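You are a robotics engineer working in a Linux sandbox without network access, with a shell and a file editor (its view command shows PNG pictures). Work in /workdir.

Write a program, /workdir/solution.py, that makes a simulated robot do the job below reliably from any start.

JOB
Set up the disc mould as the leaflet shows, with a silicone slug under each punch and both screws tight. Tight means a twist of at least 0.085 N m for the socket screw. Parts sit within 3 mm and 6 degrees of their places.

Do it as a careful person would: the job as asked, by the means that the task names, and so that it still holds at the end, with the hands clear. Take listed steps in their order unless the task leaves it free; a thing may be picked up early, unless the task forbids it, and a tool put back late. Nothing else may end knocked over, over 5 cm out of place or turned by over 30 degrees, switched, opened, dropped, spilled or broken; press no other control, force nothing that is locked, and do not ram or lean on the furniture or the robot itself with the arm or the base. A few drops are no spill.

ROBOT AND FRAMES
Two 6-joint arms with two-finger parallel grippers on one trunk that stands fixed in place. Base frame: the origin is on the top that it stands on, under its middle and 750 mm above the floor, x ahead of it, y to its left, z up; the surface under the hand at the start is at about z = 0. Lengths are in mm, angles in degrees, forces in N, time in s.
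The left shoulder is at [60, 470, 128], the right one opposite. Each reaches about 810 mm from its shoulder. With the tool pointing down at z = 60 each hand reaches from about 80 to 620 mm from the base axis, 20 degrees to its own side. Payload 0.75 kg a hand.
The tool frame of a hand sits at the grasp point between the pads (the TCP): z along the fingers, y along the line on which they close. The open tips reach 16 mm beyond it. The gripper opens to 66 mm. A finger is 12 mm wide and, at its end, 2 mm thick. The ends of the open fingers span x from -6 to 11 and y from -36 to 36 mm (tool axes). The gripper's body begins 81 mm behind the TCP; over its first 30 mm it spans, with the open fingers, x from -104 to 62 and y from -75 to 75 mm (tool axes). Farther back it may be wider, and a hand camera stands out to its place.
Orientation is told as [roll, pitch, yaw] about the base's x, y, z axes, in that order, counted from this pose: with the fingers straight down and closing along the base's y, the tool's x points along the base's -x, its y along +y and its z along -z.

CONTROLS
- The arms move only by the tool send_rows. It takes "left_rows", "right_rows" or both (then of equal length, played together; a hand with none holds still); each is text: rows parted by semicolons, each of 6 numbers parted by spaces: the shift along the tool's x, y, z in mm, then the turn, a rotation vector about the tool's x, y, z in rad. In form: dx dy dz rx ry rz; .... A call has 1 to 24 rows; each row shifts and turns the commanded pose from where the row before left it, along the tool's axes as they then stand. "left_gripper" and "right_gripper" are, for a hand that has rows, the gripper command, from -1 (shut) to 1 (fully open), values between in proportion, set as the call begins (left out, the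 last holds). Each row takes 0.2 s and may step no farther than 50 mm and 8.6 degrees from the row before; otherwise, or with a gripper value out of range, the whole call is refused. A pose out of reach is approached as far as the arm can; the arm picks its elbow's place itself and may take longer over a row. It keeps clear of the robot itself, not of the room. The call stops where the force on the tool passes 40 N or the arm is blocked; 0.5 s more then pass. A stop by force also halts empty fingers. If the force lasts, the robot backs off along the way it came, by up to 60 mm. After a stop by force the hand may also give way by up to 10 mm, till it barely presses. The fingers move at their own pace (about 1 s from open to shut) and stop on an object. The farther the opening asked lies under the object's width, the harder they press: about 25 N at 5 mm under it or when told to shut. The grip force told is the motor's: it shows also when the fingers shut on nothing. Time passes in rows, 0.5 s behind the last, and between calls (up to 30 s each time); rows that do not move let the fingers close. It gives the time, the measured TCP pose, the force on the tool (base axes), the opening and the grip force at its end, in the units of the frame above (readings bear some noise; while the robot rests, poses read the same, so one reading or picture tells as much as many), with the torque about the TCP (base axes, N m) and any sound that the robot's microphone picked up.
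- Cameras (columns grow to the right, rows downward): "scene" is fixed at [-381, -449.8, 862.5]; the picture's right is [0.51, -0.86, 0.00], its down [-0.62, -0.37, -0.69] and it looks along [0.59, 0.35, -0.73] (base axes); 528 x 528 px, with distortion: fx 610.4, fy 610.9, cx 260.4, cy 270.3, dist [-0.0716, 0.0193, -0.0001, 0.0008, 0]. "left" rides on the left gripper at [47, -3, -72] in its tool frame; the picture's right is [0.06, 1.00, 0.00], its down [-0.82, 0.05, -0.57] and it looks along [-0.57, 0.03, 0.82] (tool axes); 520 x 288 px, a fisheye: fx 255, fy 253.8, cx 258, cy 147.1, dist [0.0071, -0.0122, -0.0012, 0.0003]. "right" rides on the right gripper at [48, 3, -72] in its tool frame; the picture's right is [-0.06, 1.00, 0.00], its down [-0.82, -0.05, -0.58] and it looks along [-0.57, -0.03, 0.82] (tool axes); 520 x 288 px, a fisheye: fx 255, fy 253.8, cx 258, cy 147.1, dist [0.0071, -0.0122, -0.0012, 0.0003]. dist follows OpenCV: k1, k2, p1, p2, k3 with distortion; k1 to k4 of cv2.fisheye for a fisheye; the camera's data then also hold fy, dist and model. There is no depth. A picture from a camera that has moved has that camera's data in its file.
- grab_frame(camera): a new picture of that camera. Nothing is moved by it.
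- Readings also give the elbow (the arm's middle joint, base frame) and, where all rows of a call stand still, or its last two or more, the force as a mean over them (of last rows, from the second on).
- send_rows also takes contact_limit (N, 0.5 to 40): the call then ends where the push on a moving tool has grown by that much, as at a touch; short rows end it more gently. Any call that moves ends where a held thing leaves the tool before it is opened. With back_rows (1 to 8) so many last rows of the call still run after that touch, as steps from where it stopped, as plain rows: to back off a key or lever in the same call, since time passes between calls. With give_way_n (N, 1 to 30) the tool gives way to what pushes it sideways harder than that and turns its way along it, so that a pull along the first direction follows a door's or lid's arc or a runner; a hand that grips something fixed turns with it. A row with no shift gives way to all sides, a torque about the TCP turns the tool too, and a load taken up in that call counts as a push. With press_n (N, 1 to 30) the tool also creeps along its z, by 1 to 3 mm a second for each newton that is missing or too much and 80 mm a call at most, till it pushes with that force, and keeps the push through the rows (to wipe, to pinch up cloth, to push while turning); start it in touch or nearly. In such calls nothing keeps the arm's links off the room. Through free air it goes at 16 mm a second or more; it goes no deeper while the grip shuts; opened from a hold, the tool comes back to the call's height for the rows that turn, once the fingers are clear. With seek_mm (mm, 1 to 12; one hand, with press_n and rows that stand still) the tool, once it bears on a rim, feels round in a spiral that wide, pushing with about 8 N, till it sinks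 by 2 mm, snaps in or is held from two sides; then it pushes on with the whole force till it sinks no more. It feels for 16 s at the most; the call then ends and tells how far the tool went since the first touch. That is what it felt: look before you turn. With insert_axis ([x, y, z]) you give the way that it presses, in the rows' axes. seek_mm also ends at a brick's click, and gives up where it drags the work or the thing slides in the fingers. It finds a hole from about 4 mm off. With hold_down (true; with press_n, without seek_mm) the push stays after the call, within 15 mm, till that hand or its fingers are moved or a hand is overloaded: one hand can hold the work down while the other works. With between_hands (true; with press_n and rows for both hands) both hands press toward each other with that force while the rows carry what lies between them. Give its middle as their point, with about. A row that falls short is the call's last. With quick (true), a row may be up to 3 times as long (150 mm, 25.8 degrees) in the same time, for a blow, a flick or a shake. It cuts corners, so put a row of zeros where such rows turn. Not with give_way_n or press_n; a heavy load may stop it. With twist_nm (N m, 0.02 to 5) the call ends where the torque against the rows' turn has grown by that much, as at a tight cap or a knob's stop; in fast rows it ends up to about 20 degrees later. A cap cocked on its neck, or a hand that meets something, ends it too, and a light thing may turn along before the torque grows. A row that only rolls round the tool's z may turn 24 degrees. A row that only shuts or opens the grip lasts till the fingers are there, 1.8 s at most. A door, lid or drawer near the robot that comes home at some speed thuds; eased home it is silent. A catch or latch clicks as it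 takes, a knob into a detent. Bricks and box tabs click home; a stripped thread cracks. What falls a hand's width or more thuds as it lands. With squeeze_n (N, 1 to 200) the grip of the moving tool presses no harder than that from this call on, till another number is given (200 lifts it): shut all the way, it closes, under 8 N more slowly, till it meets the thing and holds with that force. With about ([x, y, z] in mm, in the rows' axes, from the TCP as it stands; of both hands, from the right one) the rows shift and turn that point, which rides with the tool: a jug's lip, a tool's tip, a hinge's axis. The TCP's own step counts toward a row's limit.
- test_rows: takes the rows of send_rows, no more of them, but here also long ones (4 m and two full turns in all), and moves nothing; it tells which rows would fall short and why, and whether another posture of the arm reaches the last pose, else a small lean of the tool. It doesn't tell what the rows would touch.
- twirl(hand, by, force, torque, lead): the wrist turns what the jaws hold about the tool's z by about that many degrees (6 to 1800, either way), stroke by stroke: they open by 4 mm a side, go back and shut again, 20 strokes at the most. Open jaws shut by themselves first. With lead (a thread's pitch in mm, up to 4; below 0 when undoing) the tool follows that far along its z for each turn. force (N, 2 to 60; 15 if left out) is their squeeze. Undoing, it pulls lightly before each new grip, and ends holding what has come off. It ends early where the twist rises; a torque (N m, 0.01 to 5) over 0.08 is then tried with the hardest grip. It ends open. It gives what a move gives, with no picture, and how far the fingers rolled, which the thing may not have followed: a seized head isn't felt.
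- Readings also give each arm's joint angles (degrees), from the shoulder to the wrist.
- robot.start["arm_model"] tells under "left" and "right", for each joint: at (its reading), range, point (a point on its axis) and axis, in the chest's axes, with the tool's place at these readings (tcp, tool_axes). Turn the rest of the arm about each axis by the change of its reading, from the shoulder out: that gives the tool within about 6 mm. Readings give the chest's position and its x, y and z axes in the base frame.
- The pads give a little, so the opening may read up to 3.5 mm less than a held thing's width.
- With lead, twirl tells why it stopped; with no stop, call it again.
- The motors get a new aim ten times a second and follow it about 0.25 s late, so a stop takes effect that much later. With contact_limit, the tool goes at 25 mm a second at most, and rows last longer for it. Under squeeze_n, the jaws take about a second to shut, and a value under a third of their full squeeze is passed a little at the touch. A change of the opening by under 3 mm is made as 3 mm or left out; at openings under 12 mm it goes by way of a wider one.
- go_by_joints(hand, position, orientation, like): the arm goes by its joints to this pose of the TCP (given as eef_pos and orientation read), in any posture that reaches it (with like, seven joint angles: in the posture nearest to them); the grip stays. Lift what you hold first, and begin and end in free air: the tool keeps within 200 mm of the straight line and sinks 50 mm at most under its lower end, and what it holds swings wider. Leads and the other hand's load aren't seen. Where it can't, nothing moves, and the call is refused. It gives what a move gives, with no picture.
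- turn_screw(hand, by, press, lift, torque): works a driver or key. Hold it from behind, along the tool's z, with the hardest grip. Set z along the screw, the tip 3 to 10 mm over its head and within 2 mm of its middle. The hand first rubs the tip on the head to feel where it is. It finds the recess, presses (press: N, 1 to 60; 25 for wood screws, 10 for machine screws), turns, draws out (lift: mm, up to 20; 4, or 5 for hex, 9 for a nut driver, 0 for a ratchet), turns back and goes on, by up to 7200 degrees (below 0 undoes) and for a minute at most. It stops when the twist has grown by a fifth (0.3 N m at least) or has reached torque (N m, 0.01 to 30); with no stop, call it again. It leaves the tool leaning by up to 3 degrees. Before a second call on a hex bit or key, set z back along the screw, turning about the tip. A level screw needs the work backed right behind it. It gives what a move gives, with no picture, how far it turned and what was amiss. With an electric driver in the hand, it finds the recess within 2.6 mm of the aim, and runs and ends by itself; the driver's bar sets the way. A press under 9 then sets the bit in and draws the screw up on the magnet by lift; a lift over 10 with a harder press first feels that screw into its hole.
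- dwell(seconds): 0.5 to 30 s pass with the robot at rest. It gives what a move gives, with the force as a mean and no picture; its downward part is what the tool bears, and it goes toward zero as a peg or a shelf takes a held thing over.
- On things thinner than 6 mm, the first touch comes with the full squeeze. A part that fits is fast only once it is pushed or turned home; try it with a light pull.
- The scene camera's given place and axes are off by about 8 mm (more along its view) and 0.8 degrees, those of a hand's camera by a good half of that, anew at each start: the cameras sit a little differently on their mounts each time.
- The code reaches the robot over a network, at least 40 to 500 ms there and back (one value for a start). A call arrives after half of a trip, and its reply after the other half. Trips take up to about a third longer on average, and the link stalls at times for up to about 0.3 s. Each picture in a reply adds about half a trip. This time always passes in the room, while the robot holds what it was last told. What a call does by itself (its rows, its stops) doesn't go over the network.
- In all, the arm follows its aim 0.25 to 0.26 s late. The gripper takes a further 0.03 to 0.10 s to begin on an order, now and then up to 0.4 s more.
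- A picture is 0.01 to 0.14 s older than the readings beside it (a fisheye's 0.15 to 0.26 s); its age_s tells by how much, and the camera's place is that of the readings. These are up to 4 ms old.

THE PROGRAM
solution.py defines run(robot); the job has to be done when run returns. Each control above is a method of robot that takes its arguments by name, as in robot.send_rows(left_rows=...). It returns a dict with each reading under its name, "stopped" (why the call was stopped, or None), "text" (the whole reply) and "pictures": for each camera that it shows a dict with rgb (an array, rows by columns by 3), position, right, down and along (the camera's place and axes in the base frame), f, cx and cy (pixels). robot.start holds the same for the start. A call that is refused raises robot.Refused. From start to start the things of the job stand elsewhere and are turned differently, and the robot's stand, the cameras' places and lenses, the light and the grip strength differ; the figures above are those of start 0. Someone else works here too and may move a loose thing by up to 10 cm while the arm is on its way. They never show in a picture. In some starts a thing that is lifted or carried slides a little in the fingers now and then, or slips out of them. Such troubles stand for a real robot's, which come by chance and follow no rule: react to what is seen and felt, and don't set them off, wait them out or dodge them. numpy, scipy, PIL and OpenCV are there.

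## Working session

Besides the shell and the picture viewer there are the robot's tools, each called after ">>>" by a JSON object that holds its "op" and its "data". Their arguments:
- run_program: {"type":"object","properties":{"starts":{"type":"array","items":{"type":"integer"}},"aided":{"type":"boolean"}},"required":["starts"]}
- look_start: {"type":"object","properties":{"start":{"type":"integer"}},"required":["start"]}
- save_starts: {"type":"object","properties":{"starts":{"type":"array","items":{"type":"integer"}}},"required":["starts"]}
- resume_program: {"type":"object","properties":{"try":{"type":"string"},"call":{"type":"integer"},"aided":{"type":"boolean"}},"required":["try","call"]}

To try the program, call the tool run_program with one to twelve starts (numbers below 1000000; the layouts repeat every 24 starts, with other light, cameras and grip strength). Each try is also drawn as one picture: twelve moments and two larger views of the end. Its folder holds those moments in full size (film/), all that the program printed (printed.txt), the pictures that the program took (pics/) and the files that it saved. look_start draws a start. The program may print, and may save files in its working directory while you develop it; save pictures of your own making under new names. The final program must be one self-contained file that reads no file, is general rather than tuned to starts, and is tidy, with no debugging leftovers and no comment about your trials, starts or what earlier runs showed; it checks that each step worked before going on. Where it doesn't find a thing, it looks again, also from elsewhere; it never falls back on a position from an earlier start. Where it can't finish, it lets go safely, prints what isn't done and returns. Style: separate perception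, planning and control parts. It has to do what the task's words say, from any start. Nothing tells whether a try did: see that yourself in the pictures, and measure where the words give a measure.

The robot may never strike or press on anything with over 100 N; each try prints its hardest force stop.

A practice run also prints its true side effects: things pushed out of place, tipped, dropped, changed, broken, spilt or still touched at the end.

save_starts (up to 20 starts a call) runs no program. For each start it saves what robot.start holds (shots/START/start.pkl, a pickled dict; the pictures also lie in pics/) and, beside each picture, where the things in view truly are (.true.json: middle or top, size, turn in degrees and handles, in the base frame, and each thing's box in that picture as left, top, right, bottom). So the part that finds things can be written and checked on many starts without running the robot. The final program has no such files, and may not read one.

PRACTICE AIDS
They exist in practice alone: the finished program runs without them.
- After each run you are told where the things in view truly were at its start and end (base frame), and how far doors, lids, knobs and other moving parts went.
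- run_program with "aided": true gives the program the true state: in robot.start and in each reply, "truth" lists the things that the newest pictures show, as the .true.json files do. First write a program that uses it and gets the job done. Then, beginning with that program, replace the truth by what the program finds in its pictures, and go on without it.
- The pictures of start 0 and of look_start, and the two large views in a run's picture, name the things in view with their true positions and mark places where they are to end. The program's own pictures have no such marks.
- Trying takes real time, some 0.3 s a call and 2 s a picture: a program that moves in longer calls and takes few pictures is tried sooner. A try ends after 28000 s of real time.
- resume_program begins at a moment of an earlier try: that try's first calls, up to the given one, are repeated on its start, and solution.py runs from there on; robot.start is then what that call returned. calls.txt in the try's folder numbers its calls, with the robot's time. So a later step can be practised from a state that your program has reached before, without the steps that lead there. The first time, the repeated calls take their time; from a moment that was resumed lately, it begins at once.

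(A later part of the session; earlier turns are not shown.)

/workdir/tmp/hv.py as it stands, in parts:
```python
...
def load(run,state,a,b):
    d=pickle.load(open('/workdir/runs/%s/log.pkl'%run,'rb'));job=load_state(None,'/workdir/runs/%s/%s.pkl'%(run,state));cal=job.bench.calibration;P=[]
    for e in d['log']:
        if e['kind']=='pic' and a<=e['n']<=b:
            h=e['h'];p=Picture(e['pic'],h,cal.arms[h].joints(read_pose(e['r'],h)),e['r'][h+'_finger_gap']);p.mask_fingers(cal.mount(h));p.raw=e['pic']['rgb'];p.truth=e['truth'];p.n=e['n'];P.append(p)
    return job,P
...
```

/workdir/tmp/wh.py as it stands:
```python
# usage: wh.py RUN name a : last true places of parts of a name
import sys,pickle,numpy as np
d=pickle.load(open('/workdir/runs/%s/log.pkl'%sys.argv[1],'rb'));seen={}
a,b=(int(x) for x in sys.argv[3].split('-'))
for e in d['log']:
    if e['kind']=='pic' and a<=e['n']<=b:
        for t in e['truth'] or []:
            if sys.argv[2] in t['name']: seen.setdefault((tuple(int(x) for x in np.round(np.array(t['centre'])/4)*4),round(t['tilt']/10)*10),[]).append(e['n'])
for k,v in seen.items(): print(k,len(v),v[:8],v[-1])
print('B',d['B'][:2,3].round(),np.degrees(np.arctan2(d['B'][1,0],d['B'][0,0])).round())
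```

```bash
cd /workdir; tail -32 runs/050_start141/notes.txt | cut -c1-170; python - <<'E'
import pickle
for r in ('050_start138','050_start136'):
    d=pickle.load(open('/workdir/runs/%s/log.pkl'%r,'rb'))
    print(next((t for e in d['log'] if e['kind']=='pic' for t in e['truth'] if 'carton' in t['name']),None))
E
cat > tmp/nv.sh <<'E'
#!/bin/bash
# nv.sh RUN a b : condensed notes between call numbers
awk -v a=$2 -v b=$3 '$1>=a && $1<=b' /workdir/runs/$1/notes.txt | grep -v -E "group|target|peck| gap | held | sunk [0-9]|centred|cands|== |judge|cocked|astray \[\]" | cut -c1-${4:-130}
E
chmod +x tmp/nv.sh; for s in 139 141 143 144 145; do grep -E "FORCED|END" runs/050_start$s/notes.txt | cut -c1-80 | tr '\n' ';'; echo; done
```

```text
    ~~~~~~~^^^^^^
  File "solution.py", line 3151, in do
    self.set_in(step.seat)
    ~~~~~~~~~~~^^^^^^^^^^^
  File "solution.py", line 3105, in set_in
    self.fetch(seat)
    ~~~~~~~~~~^^^^^^
  File "solution.py", line 3133, in fetch
    self.scout.provide(seat.shape, needed)
    ~~~~~~~~~~~~~~~~~~^^^^^^^^^^^^^^^^^^^^
  File "solution.py", line 2685, in provide
    examine(suspect)
    ~~~~~~~^^^^^^^^^
  File "solution.py", line 2666, in examine
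    pictures = self.hands.look_at(place)
  File "solution.py", line 2601, in look_at
    return list(self.pictures_from([tool for tool in free if tool is not None][:4]))
                                                     ^^^^
  File "solution.py", line 2600, in <genexpr>
    free = (next(iter(self.free(tools, 22)), None) for tools in views_of(hand.arm, place))
                      ~~~~~~~~~^^^^^^^^^^^
  File "solution.py", line 2573, in free
    return [tool for tool, gap in zip(tools, self.space(obstacles).postures(tools)[1]) if gap > least_gap]
                                             ~~~~~~~~~~~~~~~~~~~~~~~~~~~~~~^^^^^^^
  File "solution.py", line 1673, in postures
    return np.array(postures), np.where(reached, self.clearance(postures), -100.0)
                                                 ~~~~~~~~~~~~~~^^^^^^^^^^
  File "solution.py", line 1662, in clearance
    gaps = np.minimum(centres[..., 2] + np.where(radii > 10, 0, 6), centres[..., 1] - SIDE_WALL)
                      ~~~~~~~^^^^^^^^
IndexError: index 2 is out of bounds for axis 0 with size 0

None
None
  97 FORCED DROP lift insert [ 68.32 140.14  35.19]; 259 FORCED DROP carry retainer plate [163.81 166.56  46.21]; 423 FORCED DROP lift screw [ 282.67 -271.48   46.1 ]; 589 FORCED DROP seat slug [176.1  -68.19  74.75]; 727 FORCED DROP carry punch [ 245.17 -138.44   54.02];1541 END the punch is not home;1571 FORCED DROP carry pillar [ 306.99 -161.41   86.67];1711 FORCED DROP carry press plate [315.98  43.95  79.36];1837 FORCED DROP carry thermometer [ 278.93 -225.36   58.64];
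  97 FORCED DROP carry insert [114.13  57.36  60.04]; 318 FORCED DROP carry retainer plate [154.64 190.    59.38]; 483 FORCED DROP lift screw [ 320.02 -167.71   51.42];
 266 FORCED DROP lift screw [ 261.5  -199.26   57.83]; 398 FORCED DROP lift slug [ 206.81 -208.05   35.64]; 717 FORCED DROP seat pillar [217.2   36.31  66.31]; 840 FORCED DROP lift press plate [299.65 136.07  28.17]; 951 FORCED DROP seat thermometer [ 215.61 -145.06   61.83];1609 END the thermometer is not home;
 132 FORCED DROP lift insert [ 74.85 177.41  52.18]; 372 FORCED DROP seat screw [247.95 -86.98  75.34]; 580 FORCED DROP carry slug [140.09 -85.03  54.72];1180 END no slug is in sight;1202 FORCED DROP carry punch [140.68 -90.35  68.25];1351 FORCED DROP carry pillar [246.92 -90.11 100.45];1639 FORCED DROP carry thermometer [ 286.18 -402.03   91.26];1715 END the right arm finds no free way;
 130 FORCED DROP lift insert [-20.12 184.11  51.27]; 347 FORCED DROP lift screw [ 231.56 -169.61   62.65]; 515 FORCED DROP lift slug [ 223.81 -117.79   35.82]; 729 FORCED DROP seat punch [153.71 -53.47  75.51]; 905 FORCED DROP carry pillar [ 225.24 -261.34   68.06];1221 END this grasp of the pillar does not suit its seat;1248 FORCED DROP lift press plate [199.42 224.31  50.73];
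```

```bash
cd /workdir; echo 141; tmp/nv.sh 050_start141 483 2000 | head -50; python tmp/wh.py 050_start141 screw 486-2000 | head -5; echo 139; tmp/nv.sh 050_start139 727 1100 | head -50;  python tmp/wh.py 050_start139 punch 730-1541 | head -12
```

```text
141
 483 FORCED DROP lift screw [ 320.02 -167.71   51.42]
 486 TROUBLE Trouble DROP lift 
 505   spare screw 0.30 0.65 [-0.78  0.54 -0.   -0.01  0.    0.  ]
 505   spare screw 0.30 0.65 [-0.08  1.75 -0.01 -0.01  0.01  0.  ]
 505   spare screw 0.34 0.65 [ 0.25 -0.01 -0.   -0.    0.    0.  ]
 505   spare screw 0.30 0.65 [ 0.24  0.52 -0.01  0.01  0.01  0.  ]
 505   spare screw 0.29 0.67 [ 0.65 -1.97 -0.01  0.01  0.    0.  ]
 505   spare screw 0.29 0.64 [-0.35  0.4  -0.01 -0.    0.    0.  ]
 505   spare screw 0.29 0.69 [0.76 0.83 0.   0.01 0.01 0.  ]
 505   spare screw 0.30 0.62 [-0.65  2.34 -0.05 -0.03  0.    0.  ]
 505 astray ['0.67 3.5 45']
 505 near screw [ 322. -167.  105.] 4 (array([ 348.99, -104.88,    4.07]), 83)
 505  take screw right 90 12 26.0 44.0 look [354.14 -93.05   2.48] 83
 510   spare screw 0.49 1.00 [-0.02  0.14  0.05  0.03 -0.01 -0.39]
 510 TROUBLE Absent the screw is not where it was 
 528   spare screw 0.30 0.83 [ 0.87 -1.34 -0.    0.   -0.01 -0.  ]
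 528   spare screw 0.34 0.80 [-0.79 -0.86  0.01  0.01 -0.01 -0.  ]
 528   spare screw 0.34 0.62 [-1.7   3.32 -0.07 -0.03 -0.   -0.  ]
 528   spare screw 0.30 0.62 [-2.28  1.38 -0.04 -0.01 -0.01 -0.  ]
 528   spare screw 0.20 0.63 [ 0.16 -0.13  0.   -0.    0.   -0.  ]
 528 astray ['0.65 3.8 50']
 528 near screw [ 349. -105.    4.] 4 (array([ 349.05, -105.  ,    4.07]), 83)
 528  take screw right 90 12 26.0 44.0 look [354.38 -93.25   2.48] 83
 533   spare screw 0.53 1.00 [-0.01  0.35  0.01  0.04 -0.02  0.63]
 535   spare screw 0.48 1.00 [ 0.07  0.1  -0.06  0.03 -0.01  0.54]
 535 TROUBLE Absent the screw is not where it was 
 553   spare screw 0.32 0.81 [-0.9   2.22 -0.01  0.   -0.01  0.  ]
 553   spare screw 0.37 0.80 [ 0.91 -1.2  -0.01 -0.01  0.02  0.  ]
 553   spare screw 0.28 0.66 [-0.24  3.04 -0.06 -0.03 -0.   -0.  ]
 553   spare screw 0.33 0.62 [-3.13  1.61 -0.04 -0.01 -0.   -0.  ]
 553   spare screw 0.21 0.62 [-0.37 -0.23  0.01 -0.   -0.01  0.  ]
 553 astray ['0.66 3.9 51']
 553 near screw [ 349. -105.    4.] 4 (array([ 349.31, -104.81,    4.07]), 83)
 577   spare screw 0.38 0.62 [ 0.61 -1.59 -0.02  0.01 -0.    0.  ]
 577   spare screw 0.38 0.62 [-0.98 -0.99 -0.03  0.01 -0.01  0.  ]
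 577   spare screw 0.33 0.64 [ 2.31 -0.04  0.05  0.01  0.01  0.  ]
 577   spare screw 0.38 0.61 [-0.46 -0.37 -0.01  0.   -0.    0.  ]
 577   spare screw 0.32 0.65 [ 1.28  0.48  0.01 -0.01  0.02  0.  ]
 577   spare screw 0.35 0.65 [ 1.95  1.05  0.01 -0.02  0.02  0.  ]
 577   spare screw 0.42 0.65 [-1.07  0.37 -0.   -0.   -0.    0.  ]
 577   spare screw 0.43 0.62 [-0.34 -0.62 -0.01  0.   -0.    0.  ]
 577   spare screw 0.32 0.62 [ 2.02  0.01  0.05  0.    0.   -0.  ]
 577   spare screw 0.36 0.62 [-0.03  1.34 -0.01 -0.   -0.    0.  ]
 577   spare screw 0.41 0.70 [-0.33 -1.23 -0.01 -0.01 -0.02  0.  ]
 577   spare screw 0.43 0.81 [-1.08  1.01 -0.    0.01 -0.01  0.  ]
 577 suspects screw [[74.0, -315.0, 13.0], [346.0, -118.0, 13.0], [306.0, -206.0, 31.0], [179.0, -38.0, 6.0], [-37.0, 69.0, 3.0], 
 590   spare screw 0.38 0.67 [ 0.86  0.14  0.03  0.    0.   -0.  ]
 590   spare screw 0.47 0.64 [-2.31  0.55 -0.09  0.01 -0.01  0.  ]
 590   spare screw 0.48 0.64 [-1.67  1.28 -0.1   0.01 -0.01  0.  ]
 590 near screw [179. -38.   6.] 4 None
((344, -108, 4), 80) 121 [495, 498, 501, 505, 510, 518, 521, 524] 968
((120, 80, 40), 0) 11 [651, 660, 696, 728, 816, 825, 848, 876] 959
B [168.  16.] -63.0
139
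 727 FORCED DROP carry punch [ 245.17 -138.44   54.02]
 730 TROUBLE Trouble DROP carry 
 745 TROUBLE Trouble the punch is not home 
 763 astray ['0.68 4.0 100']
 763 near punch [ 244. -133.  106.] 4 (array([ 238.63, -156.83,   11.38]), 76)
 763  take punch right -48 180 23.9 41.9 look [ 243.13 -144.68    8.15] 76
 767   spare punch 0.67 1.00 [-0.01 -0.26  0.05  0.04 -0.01  0.7 ]
 769   spare punch 0.66 1.00 [ 0.23 -0.2   0.06  0.01 -0.01 -0.66]
 776   shut 23.9 21.7 [1.42 1.12 1.51]
 778 TROUBLE Askew this grasp of the punch does not suit its seat 
 780  put down [ 260. -160.    0.] 0 -46
 790  take punch right 8 60 23.9 41.9 look [ 260.91 -159.51    0.  ] 0
 794   spare punch 0.72 1.00 [-0.42 -0.1  -0.04 -0.01  0.04  0.  ]
 796   spare punch 0.70 1.00 [ 0.13  0.13 -0.02 -0.07  0.03  0.  ]
 804   shut 23.9 22.1 [0.29 0.43 1.12]
 982 TROUBLE Askew the punch does not go in 
 984  put down [ 260. -160.    0.] 0 6
1007 TROUBLE Trouble the punch is not home 
1009  take punch right 8 60 23.9 41.9 look [ 260.69 -158.33    0.  ] 0
1013   spare punch 0.70 1.00 [ 0.79  0.75 -0.02 -0.04 -0.01  0.  ]
1015   spare punch 0.68 1.00 [ 0.08  0.11 -0.   -0.06  0.02 -0.  ]
1020   shut 23.9 21.4 [ 0.03 -0.73 -0.56]
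((148, 4, 56), 0) 91 [736, 739, 742, 745, 753, 756, 759, 763] 1531
((160, -32, 56), 0) 91 [736, 739, 742, 745, 753, 756, 759, 763] 1531
((232, -160, 12), 80) 10 [736, 739, 742, 745, 753, 756, 759, 763] 769
((232, -160, 56), 80) 1 [778] 778
((256, -164, 16), 0) 2 [794, 796] 796
((256, -164, 56), 0) 2 [806, 1022] 1022
((168, -64, 88), 0) 7 [809, 1025, 1258, 1304, 1385, 1452, 1499] 1499
((168, -64, 72), 0) 24 [811, 824, 852, 865, 880, 893, 906, 917] 1501
((168, -64, 68), 0) 5 [836, 929, 941, 1164, 1175] 1175
((256, -160, 16), 0) 6 [998, 1001, 1004, 1007, 1013, 1015] 1015
((168, -68, 72), 0) 5 [1056, 1070, 1084, 1398, 1410] 1410
((168, -64, 60), 0) 24 [1236, 1239, 1242, 1245, 1279, 1282, 1285, 1288] 1531
```

```bash
cd /workdir; wc -l src/*; cat build.sh; grep -n "def free" -A25 src/60_fitter.py | head -80; grep -n TROUBLES src/*
```

```text
   118 src/00_head.py
   328 src/10_shapes.py
   201 src/20_picture.py
   116 src/22_calib.py
   151 src/24_find.py
   217 src/25_astray.py
   397 src/26_bench.py
    92 src/30_kin.py
    95 src/32_plan.py
   450 src/34_grasp.py
   190 src/50_hand.py
   164 src/52_insert.py
   528 src/60_fitter.py
   159 src/70_job.py
    13 src/90_run.py
  3219 total
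#!/bin/bash
# usage: build.sh [dev script]  -> solution.py
cd /workdir
if [ -n "$1" ]; then cat src/[0-8]*.py dev/devlib.py "$1" > solution.py; else cat src/*.py | grep -v '#DEV$' > solution.py; fi
python -m py_compile solution.py && wc -l solution.py
52:    def free(self, tools, least_gap, obstacles=()):
53-        """Those of these poses at which the hand at work has room."""
54-        return [tool for tool, gap in zip(tools, self.space(obstacles).postures(tools)[1]) if gap > least_gap]
55-
56-    def pictures_from(self, tools, obstacles=()):
57-        """Yields pictures from those of these poses to which there is a way."""
58-        for tool in tools:
59-            try:
60-                self.travel(tool, obstacles)
61-            except NoWay:
62-                continue
63-            yield self.at_work.look()
64-
65-    def open_hand(self, side):
66-        """The hand of this side, with its fingers out of its camera's way."""
67-        hand = self.use(side)
68-        if hand.opening < WIDEST_OPENING - 6:
69-            self.travel(hand.arm.tool(NEAR_VIEW + WAIST * np.clip(hand.joints[0], 20, 90)))
70-            hand.set_opening(WIDEST_OPENING)
71-        return hand
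72-
73-    def look_over(self, side, shift=0.0):
74-        """Pictures of all the bench that one hand can see."""
75-        arm = self.open_hand(side).arm
76-        return list(self.pictures_from(self.free([arm.tool(joints + WAIST * shift) for joints in SURVEY[side]], 22)))
77-
src/00_head.py:59:TROUBLES = (Trouble, ValueError, cv2.error)
src/70_job.py:139:            except TROUBLES as error:
src/70_job.py:155:            except TROUBLES as trouble:
src/90_run.py:7:    except TROUBLES as trouble:
src/90_run.py:11:    except TROUBLES as trouble:
```

```bash
cd /workdir; cat src/60_fitter.py
```

```text
# ======================================================================================================
# Control: going about, and looking round
# ======================================================================================================

class Hands:
    """Both hands. One is at work while the other is parked."""

    def __init__(self, robot, bench):
        self.bench = bench
        self.of = {side: Hand(robot, side, bench.calibration) for side in SIDES}
        self.at_work = None

    @property
    def carrier(self):
        """The hand that holds a part, if one does."""
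        return next((hand for hand in self.of.values() if hand.held), None)

    def use(self, side):
        """The hand of this side, with the other one out of its way."""
        if self.at_work and self.at_work.side != side:
            self.park()
        self.at_work = self.of[side]
        return self.at_work

    def space(self, obstacles):
        return Space(self.at_work.side, [*self.bench.things(), *obstacles], self.at_work.opening, self.at_work.held)

    def travel(self, tool, obstacles=()):
        hand = self.at_work
        path = self.space(obstacles).path(hand.arm.joints(hand.tool), hand.arm.joints(tool))
        hand.swing(*[hand.calibration.joints(hand.side, hand.arm.tool(joints)) for joints in path])

    def park(self, obstacles=()):
        if self.at_work:
            self.travel(self.at_work.arm.tool(PARK), obstacles)
            self.at_work = None

    def withdraw(self):
        """Backs the hand at work away from a trouble, and notes where it has lost a part."""
        hand = self.at_work
        if hand is None:
            return
        hand.relax()
        if hand.held and hand.opening < 2:
            hand.held, self.bench.missed_at = None, carry(hand.tool, PINCH)
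        if not hand.held and hand.squeeze > 5:
            hand.set_opening(hand.opening + 14)
        hand.rise(np.clip(150 - hand.tool[2, 3], 0, 45))

    def free(self, tools, least_gap, obstacles=()):
        """Those of these poses at which the hand at work has room."""
        return [tool for tool, gap in zip(tools, self.space(obstacles).postures(tools)[1]) if gap > least_gap]

    def pictures_from(self, tools, obstacles=()):
        """Yields pictures from those of these poses to which there is a way."""
        for tool in tools:
            try:
                self.travel(tool, obstacles)
            except NoWay:
                continue
            yield self.at_work.look()

    def open_hand(self, side):
        """The hand of this side, with its fingers out of its camera's way."""
        hand = self.use(side)
        if hand.opening < WIDEST_OPENING - 6:
            self.travel(hand.arm.tool(NEAR_VIEW + WAIST * np.clip(hand.joints[0], 20, 90)))
            hand.set_opening(WIDEST_OPENING)
        return hand

    def look_over(self, side, shift=0.0):
        """Pictures of all the bench that one hand can see."""
        arm = self.open_hand(side).arm
        return list(self.pictures_from(self.free([arm.tool(joints + WAIST * shift) for joints in SURVEY[side]], 22)))

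    def look_at(self, place, side=None):
        """Pictures of a place from near by; with the nearer hand, unless one is named."""
        hand = self.open_hand(side or ("left" if place[1] > 0 else "right"))
        free = (next(iter(self.free(tools, 22)), None) for tools in views_of(hand.arm, place))
        return list(self.pictures_from([tool for tool in free if tool is not None][:4]))


def mount_of(start, side):
    """The camera's pose on the gripper as the robot tells it."""
    data = start["pictures"][side]
    axes = Rotation.from_matrix(np.c_[data["right"], data["down"], data["along"]]).as_matrix()
    return inv(read_pose(start, side)) @ pose(data["position"], axes)


class Scout:
    """Takes the hand cameras round until the bench's things are known."""

    def __init__(self, hands, start):
        self.hands, self.bench, self.start = hands, hands.bench, start

    def calibrate(self):
        """Finds the cameras' mounts and the bolster. Returns the pictures that it took, for each side."""
        hands, calibration, pictures = self.hands, self.bench.calibration, {}
        calibration.sightings.clear()
        calibration.mounts.clear()
        for side in SIDES:
            pictures[side] = hands.look_over(side)
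            calibration.set_mount(side, *fit_mount(pictures[side], mount_of(self.start, side)))
            for picture in pictures[side]:
                picture.mask_fingers(calibration.mount(side))
        for shift in (8, -8, None):
            if self.bench.find_mould(pictures["left"] + pictures["right"]):
                return pictures
            for side in SIDES if shift else ():
                pictures[side] += hands.look_over(side, shift)
        raise Trouble("the bolster is not in sight")

    def survey(self):
        """Calibrates the arms and finds everything."""
        bench = self.bench
        for hand in self.hands.of.values():
            if hand is not self.hands.at_work:
                hand.swing(PARK)
        pictures = self.calibrate()
        bench.find_rack(pictures["right"])
        bench.find_leaflet(pictures["left"] + pictures["right"])
        for side in SIDES[::-1]:
            close = self.hands.look_at(bench.mould.place, side)
            bench.learn_from(bench.mould, close + pictures[side])
            pictures[side] += close
        if bench.rack:
            bench.learn_from(bench.rack, pictures["right"])
        for shape in (RETAINER, PRESS_PLATE):
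            bench.find_spares(shape, 1, pictures["left"])
            for plate in bench.spares(shape):
                bench.learn_from(plate, pictures["left"])
        bench.find_leaflet(pictures["left"] + pictures["right"])
        bench.find_key(pictures["right"])
        for shape in (INSERT, PUNCH, SLUG):
            bench.find_spares(shape, len(POCKETS), pictures[HANDLING[shape].side])

    def provide(self, shape, count):
        """Looks for parts of a shape while fewer than so many are known: where one was last missed, then all over."""
        bench, (first, second) = self.bench, sides_for(shape)

        def lacking():
            return len(bench.spares(shape)) < count

        def examine(place):
            pictures = self.hands.look_at(place)
            if shape in RACKED:
                bench.find_in_rack(shape, pictures)
            if lacking():
                bench.find_near(shape, place, pictures)

        missed_at, bench.missed_at = bench.missed_at, None
        if lacking() and missed_at is not None:
            examine(missed_at)
        for side, shift in ((first, 0), (second, 0), (first, 9)):
            if not lacking():
                return
            pictures = self.hands.look_over(side, shift)
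            if shape in RACKED:
                bench.find_in_rack(shape, pictures)
            else:
                bench.find_spares(shape, count, pictures, least_support=0.2)
            for suspect in bench.suspects(shape, pictures)[:2] if lacking() and pictures else ():
                if lacking():
                    examine(suspect)
        if not bench.spares(shape):
            raise Absent(f"no {shape.name} is in sight")

    def search_mould(self):
        """Looks for the mould with an empty hand, while the other keeps what it holds."""
        sides = [side for side, hand in self.hands.of.items() if not hand.held]
        looks = (self.hands.look_over(side, shift) for shift in (0, 9) for side in sides)
        if not any(map(self.bench.find_mould_again, looks)):
            raise MouldMoved("the mould is not in sight")

    def pictures_over(self, point, obstacle):
        """Yields close pictures of a point of the mould, by the hand at work if that has room there."""
        hands = self.hands
        for side in sorted(SIDES, key=lambda side: hands.of[side] is not hands.at_work):
            tools = hands.free(views_over(hands.use(side).arm, point), 6, [obstacle])
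            yield from hands.pictures_from(tools, [obstacle])
            if len(tools) > 1:
                return

    def inspect(self, seat, felt):
        """Looks into a seat. Returns whether its part is home, and else the part, if it sits there high or cocked.

        That the hand has just felt the part go home counts as much as one picture.
        """
        bench, member = self.bench, Thing(seat.shape, seat.at(seat.home))
        highest = Thing(seat.shape, bench.mould.pose @ seat.at(seat.home if felt else seat.rim))
        top = carry(bench.mould.pose, (*seat.place, max(seat.home + seat.shape.height, seat.rim)))
        votes, sightings = int(felt), []
        for picture in itertools.chain([self.hands.at_work.look()] if felt else [], self.pictures_over(top, highest)):
            mould = bench.see_mould_with(picture, member)
            if mould is not None:
                sightings.append((picture, mould))
                votes += bench.judge(picture, mould, member, felt)
            if votes > 1:
                return True, None
        if not sightings and not felt:
            raise MouldMoved("the mould is not where it was")
        seen = bench.see_cocked(sightings, member, seat.rim - seat.home + 3)
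        if seen is None:
            return votes > 0, None
        home = norm(seen[:3, 3] - member.place) < 3 and tilt_of(seen) < 6
        return home, None if home else Thing(seat.shape, sightings[-1][1] @ seen)

    def measure(self, seat):
        """The pose, in the mould's frame, of the plate on top: the median of views of the bolster's free end."""
        bench, plate = self.bench, Thing(seat.shape, seat.at(seat.home))
        self.hands.open_hand("left" if bench.mould.pose[1, 0] > 0 else "right")
        end = carry(bench.mould.pose, (*THERMOMETER_HOLE, seat.home - 10))
        pictures = self.pictures_over(end, Thing(seat.shape, bench.mould.pose @ plate.pose))
        poses = [seen for seen in (bench.see_play(picture, plate) for picture in pictures) if seen is not None]
        return sorted(poses, key=lambda seen: norm(seen[:3, 3] - plate.place))[len(poses) // 2] if poses else None


# ======================================================================================================
# Control: taking, setting in, tightening
# ======================================================================================================

class Fitter:
    """Handles the parts."""

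    # Where the foot is aimed, from the hole as seen, at one attempt after another.
    AIMS = ((0, 0), (0, 0), *ring(0, 0, 0, 1.2, 4)[0][:, :2], (0, 0), *ring(0, 0, 0, 2.2, 6)[0][:, :2])
    SNUG_TWIST, TIGHT_TWIST = 0.06, 0.085

    def __init__(self, hands):
        self.hands, self.bench = hands, hands.bench
        self.failed_grasps = []
        self.was_at_seat = False
        self.random = np.random.default_rng(0)

    def take(self, seat, parts, look=True):
        """Takes one of these parts for a seat and lifts it."""
        self.grip(seat, parts, look)
        self.hands.at_work.rise(LIFT)

    def grip(self, seat, parts, look=True):
        """Shuts the fingers on one of these parts. Returns the pose at which it was seen."""
        bench, shape = self.bench, seat.shape
        grasp = Route(bench, seat, self.failed_grasps).grasp(parts)
        self.failed_grasps.append(grasp)
        hand, part, width = self.hands.use(grasp.side), grasp.part, grasp.grip.width
        seen, over = bench.pose_of(part), overhang(shape, inv(grasp.grip.tool))
        look = look and not grasp.is_blind(bench)
        note(' take', shape.name, grasp.side, grasp.grip.lean, grasp.spin, width, grasp.opening, 'look' * look, seen[:3, 3], round(tilt_of(seen)))  #DEV
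        hand.set_opening(grasp.opening)
        self.hands.travel(drawn_back(grasp.tool(seen), over + HOVER))
        if look:
            seen = bench.see_spare(hand.look(), part)
        if look and seen is not None:
            hand.slide(drawn_back(grasp.tool(seen), over + 6))
            seen = bench.see_spare(hand.look(), part, seen)
        if seen is None:
            bench.refute(part)
            raise Absent(f"the {shape.name} is not where it was")
        tool, frame = grasp.tool(seen), grasp.frame(seen)
        hand.slide(tool, 6)
        weights = (1, 1, 0.45 if lies(tilt_of(seen)) else 1)   # around a lying part the bench may stop the tips early
        if all(hand.home_in(carry(tool, PINCH), weights) > tolerance for tolerance in (3.0, 3.5)):
            raise Trouble(f"the fingers do not get to the {shape.name}")
        hand.set_opening(0)
        note('  shut', hand.opening, hand.squeeze, carry(hand.tool, PINCH) - carry(tool, PINCH))  #DEV
        if not hand.grips(width):
            bench.refute(part)
            raise Absent(f"the fingers have missed the {shape.name}")
        bench.forget(part)
        self.failed_grasps.remove(grasp)
        miss = (carry(tool, PINCH) - carry(hand.tool, PINCH)) * weights @ hand.tool[:3, :3]
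        hand.held = Held(shape, shifted(inv(tool) @ frame, miss * (1, 0, 1)), width)
        return seen

    def see_held(self, picture):
        hand = self.hands.at_work
        if hand.opening < 2:
            raise Trouble(f"the {hand.held.shape.name} has slipped out")
        if self.bench.see_held(picture, hand.held) < 0.35 or not hand.grips(hand.held.width):
            raise Askew(f"the {hand.held.shape.name} lies askew in the hand")

    def see_hole(self, seat, guess=None):
        """Looks at the held part and at the mould. Returns the mould's pose as it suits this seat, or the guess."""
        bench, hand = self.bench, self.hands.at_work
        picture = hand.look()
        self.see_held(picture)
        blockers = [hand.held.seen_from(bench.calibration.mount(hand.side))]
        seen = bench.see_holder(picture, bench.mould, blockers, guess)
        if seen is None:
            return guess
        hole = seat.at(seat.rim)[:3, 3]
        rim = carry(seen, hole)
        for member in bench.mould.members:
            if seat.opens_in(member):
                fit = bench.see_member(picture, seen, member, blockers)
                note('  target %.2f %.2f' % (fit.score, fit.seen), carry(fit.pose @ inv(member.pose), hole) - hole)  #DEV
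                rim = carry(seen @ fit.pose @ inv(member.pose), hole)
        level = upright(seen)
        return shifted(level, rim - carry(level, hole))

    def beside(self, tool):
        """A pose next to this one, which shows what the held part hides."""
        options = [shifted(tool, tool[:3, 1] * shift) for shift in (-52, 52)]
        return options[np.argmax(self.hands.space(()).postures(options)[1])]

    def find_hole(self, seat, over):
        """The mould's pose, seen from the tool's pose over a seat or, where that shows too little, from beside it."""
        first = self.beside(over) if isinstance(seat.shape, Block) else over
        self.was_at_seat = True
        for tool in (first, *self.hands.free([self.beside(shifted(over, UP * HOVER))], 5)):
            self.hands.travel(tool)
            mould = self.see_hole(seat)
            if mould is not None:
                return mould
        raise MouldMoved("the mould is not where it was")

    def bring_in(self, seat):
        """Carries the held part to its seat and feels it into the hole. Returns the probe and the mould's pose."""
        bench, hand = self.bench, self.hands.use(self.hands.carrier.side)
        picture, held = hand.look(), hand.held
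        self.see_held(picture)
        if isinstance(seat.shape, Block) and bench.is_overturned(picture, held):
            raise Overturned(f"the {seat.shape.name} is upside down")
        planned = held.pose
        cost, spin = plan_seating(bench, hand.side, seat, planned, held.width, short=1.4)
        if not np.isfinite(cost):
            raise Askew(f"this grasp of the {seat.shape.name} does not suit its seat")

        def part_over(mould, gap):
            if tilt_of(inv(planned) @ held.pose) > 10:
                raise Trouble(f"the {seat.shape.name} has turned in the fingers")
            return mould @ seat.at(seat.rim + gap) @ flat_pose(0, 0, spin)

        mould = self.find_hole(seat, part_over(bench.mould.pose, HOVER) @ inv(held.pose))
        over = part_over(mould, HOVER) @ inv(held.pose)
        if norm(pose_gap(over, hand.tool)[:3]) > HOVER:
            hand.slide(over)
        probe = Probe(hand)
        for aim in self.AIMS:
            hand.slide(part_over(mould, 10) @ inv(held.pose), 8)
            mould = self.see_hole(seat, mould)
            note('  peck', aim, pose_gap(probe.pose, part_over(mould, 0)) * DEG)  #DEV
            if abs(probe.height - mould[2, 3] - seat.rim - 10) > 5 or tilt_of(probe.pose) > 1.2:
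                hand.slide(part_over(mould, 10) @ inv(held.pose), 8)
            if probe.enter(shifted(part_over(mould, 0), (*aim, 0))):
                return probe, mould
            probe.back_off()
        raise Askew(f"the {seat.shape.name} does not go in")

    def set_in(self, seat):
        """Sets the held part into its seat and lets go. Tells whether it was felt to go home."""
        probe, mould = self.bring_in(seat)
        bottom = carry(mould, (*seat.place, seat.home + seat.fall))
        tolerance, aim = 3.5 if seat.shape is SCREW else 1.5, bottom[2] - {PUNCH: 6, SCREW: 4}.get(seat.shape, 2)
        probe.sink(aim)
        for radius in (2.0, 4.0, 4.0):
            if probe.height > bottom[2] + tolerance:
                probe.wiggle(radius, 1.0 if isinstance(seat.shape, Block) else 4.0)
                probe.sink(aim)
        if seat.shape is PILLAR and probe.height > bottom[2] + tolerance + 0.5:
            probe.work_in(bottom[2] + 0.5)
        for _ in range(2):
            if probe.height > bottom[2] + (1.2 if seat.shape is SCREW else 4.0):
                probe.centre(bottom)
                probe.sink(aim)
        note('  sunk to %.1f' % (probe.height - mould[2, 3]))  #DEV
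        if seat.shape is PUNCH and probe.height < bottom[2] - 4.5:
            raise NoSlug("there is no slug under the punch")
        if seat.shape is SCREW and probe.height < bottom[2] - 2.3:
            raise Askew("the screw has given way in the fingers")
        felt = probe.height < bottom[2] + tolerance + 1 and probe.hand.grips(probe.held.width)
        if seat.shape is PRESS_PLATE and felt:
            probe.centre(bottom)
        self.let_go()
        return felt

    def shift(self, seat, lying):
        """Moves a plate, which lies at this pose of the mould's frame, to the middle of its seat."""
        seen = self.grip(seat, [Thing(seat.shape, self.bench.mould.pose @ lying)])
        Probe(self.hands.at_work).centre((seen @ inv(lying) @ seat.at(seat.home))[:3, 3])
        self.let_go()

    def let_go(self):
        hand, held = self.hands.at_work, self.hands.at_work.held
        hand.relax()
        hand.set_opening(held.width + HANDLING[held.shape].slack)
        hand.held = None
        hand.rise(overhang(held.shape, held.pose) + HOVER)

    def put_down(self, seat):
        """Puts the held part, which is meant for this seat, on a free place of the bench."""
        hand = self.hands.use(self.hands.carrier.side)
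        rest = Route(self.bench, seat).rest(hand.side, hand.held)
        note(' put down', rest[:3, 3], round(tilt_of(rest)), round(lean_of(hand.held.pose)))  #DEV
        self.hands.travel(shifted(rest, UP * (HOVER + 8)) @ inv(hand.held.pose))
        hand.slide(shifted(rest, UP * 9) @ inv(hand.held.pose), 8)
        probe = Probe(hand)
        probe.sink(rest[2, 3] - 3)
        self.bench.loose.append(Thing(hand.held.shape, on_bench(hand.held.shape, probe.pose)))
        self.let_go()

    def turn_over(self):
        """Passes a plate that is held upside down to the other hand, which takes it from its far face."""
        hands = self.hands
        giver = hands.use(hands.carrier.side)
        taker = hands.of[OTHER_SIDE[giver.side]]
        offer, tool_plate, grip = plan_handover(self.bench, giver.side, giver.held)
        note(' handover', giver.side, carry(offer, PINCH), round(180 - tilt_of(offer)), grip.lean, grip.tool[:3, 3])  #DEV
        hands.travel(offer)
        plate = Thing(giver.held.shape, giver.tool @ tool_plate)
        try:
            hands.at_work = taker
            self.take_offered(plate, grip)
            giver.held = None
        finally:
            hands.at_work = giver if taker.held else taker
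            hands.at_work.set_opening(WIDEST_OPENING)
            hands.at_work.slide(drawn_back(hands.at_work.tool, STAND_OFF), 8)
            hands.park([plate])
            hands.at_work = hands.carrier

    def take_offered(self, plate, grip):
        """Shuts the fingers on a plate that the other hand holds out."""
        hand = self.hands.at_work
        hand.set_opening(WIDEST_OPENING)
        self.hands.travel(drawn_back(plate.pose @ grip.tool, STAND_OFF), [plate])
        for back in (22, 0):
            seen = self.bench.see_offered(hand.look(), plate)
            if seen is None:
                raise Trouble(f"the {plate.shape.name} is not where it is held out")
            plate.pose = seen
            hand.slide(drawn_back(seen @ grip.tool, back), 6)
        miss = hand.home_in(carry(seen @ grip.tool, PINCH))
        note('  taker', miss, step_of(inv(seen @ grip.tool) @ hand.tool) * DEG)  #DEV
        if miss > 3.5:
            raise Trouble(f"the fingers do not get to the {plate.shape.name}")
        hand.set_opening(0)
        if not hand.grips(grip.width):
            raise Trouble(f"the fingers have missed the {plate.shape.name}")
        hand.held = grip.held(plate.shape)

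    def shove(self, part):
        """Pushes a part that lies too near to a wall for any grasp toward open ground, to be found anew there."""
        bench = self.bench
        try:
            side, first, last = plan_shove(bench, part, self.random)
        except Trouble:
            bench.refute(part)
            raise
        hand = self.hands.use(side)
        note(' shove', part.shape.name, side, part.middle, carry(first, PINCH), carry(last, PINCH), round(180 - tilt_of(first)))  #DEV
        hand.set_opening(LOOKING_OPENING)
        self.hands.travel(drawn_back(first, LIFT + 10))
        seen = bench.see_spare(hand.look(), part)
        error = 0 * UP if seen is None else (Thing(part.shape, seen).middle - part.middle) * (1, 1, 0)
        bench.lose(part)
        hand.set_opening(0)
        hand.slide(shifted(first, error), 6)
        hand.slide(shifted(last, error), 3)
        hand.rise(LIFT)

    def see_screw(self, screw):
        """Where the foot of a screw is that stands in the mould. Its known height rises if it is seen to be higher."""
        picture = self.hands.at_work.look()
        mould = self.bench.see_holder(picture, self.bench.mould)
        if mould is None:
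            raise MouldMoved("the mould is not where it was")
        mould = self.bench.see_bolster(picture, mould)
        fit = self.bench.see_member(picture, mould, screw, rise=4.0, tilt=0.4)
        note('  screw %.2f %.2f' % (fit.score, fit.seen), fit.pose[:3, 3] - screw.place, screw.place[2], true_of(Seat(SCREW, screw.place[:2], 0, 0), self.bench))  #DEV
        if fit.score < 0.55:
            return carry(mould, screw.place)
        if fit.pose[2, 3] > screw.place[2] + 1.7:
            screw.place[2] = fit.pose[2, 3]
        return carry(mould, (*fit.pose[:2, 3], screw.place[2]))

    def come_to_screw(self, screw):
        """Brings the better hand over a screw, ready to turn it."""
        mould = self.bench.mould.pose
        side, first, last = plan_strokes(self.bench.things(without=screw), carry(mould, (*screw.place[:2], SCREW_HOME)))
        hand = self.hands.use(side)
        note(' turn', side, first, last)  #DEV
        hand.set_opening(TURNING_OPENING + 6)
        self.hands.travel(turning_pose(carry(mould, screw.place) + UP * HOVER, first))
        return Turner(hand, self.see_screw(screw), first, last)

    def look_again(self, turner, screw):
        turner.hand.slide(shifted(turner.start, UP * 15), 8)
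        turner.foot = self.see_screw(screw)

    def run_down(self, turner, screw, height):
        """Turns a screw until it is seen to be down to a height."""
        for _ in range(4):
            for _ in range(min(int(np.ceil((screw.place[2] - height) / turner.advance)), 5)):
                turner.stroke(Turner.QUICK)
                drop = min(turner.advance, screw.place[2] - SCREW_HOME)
                screw.place[2] -= drop
                turner.foot = turner.foot - UP * drop
            self.look_again(turner, screw)
            if screw.place[2] < height + 0.05:
                return
        raise Trouble("the screw does not go down")

    def start_screw(self, screw):
        turner = self.come_to_screw(screw)
        self.run_down(turner, screw, SCREW_HOME + 3.5)
        turner.hand.rise(HOVER)

    def tighten(self, screw):
        """Runs a screw down and turns on while the fingers slip on its head. Tells whether it was felt to be tight.

        The screw creeps on under the slipping fingers, and the weaker their squeeze, the more strokes that takes.
        """
        turner = self.come_to_screw(screw)
        self.run_down(turner, screw, SCREW_HOME)
        turner.reaches(self.SNUG_TWIST, 5)
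        for count in range(int(np.clip(1.4 * (37 - turner.squeeze), 6, 22))):
            if count % 5 == 0:
                self.look_again(turner, screw)
            turner.stroke(Turner.SLOW)
        tight = turner.reaches(self.TIGHT_TWIST, 4)
        self.look_again(turner, screw)
        if screw.place[2] > SCREW_HOME + 0.05:
            raise Trouble("the screw is not down")
        turner.hand.rise(HOVER)
        return tight
```

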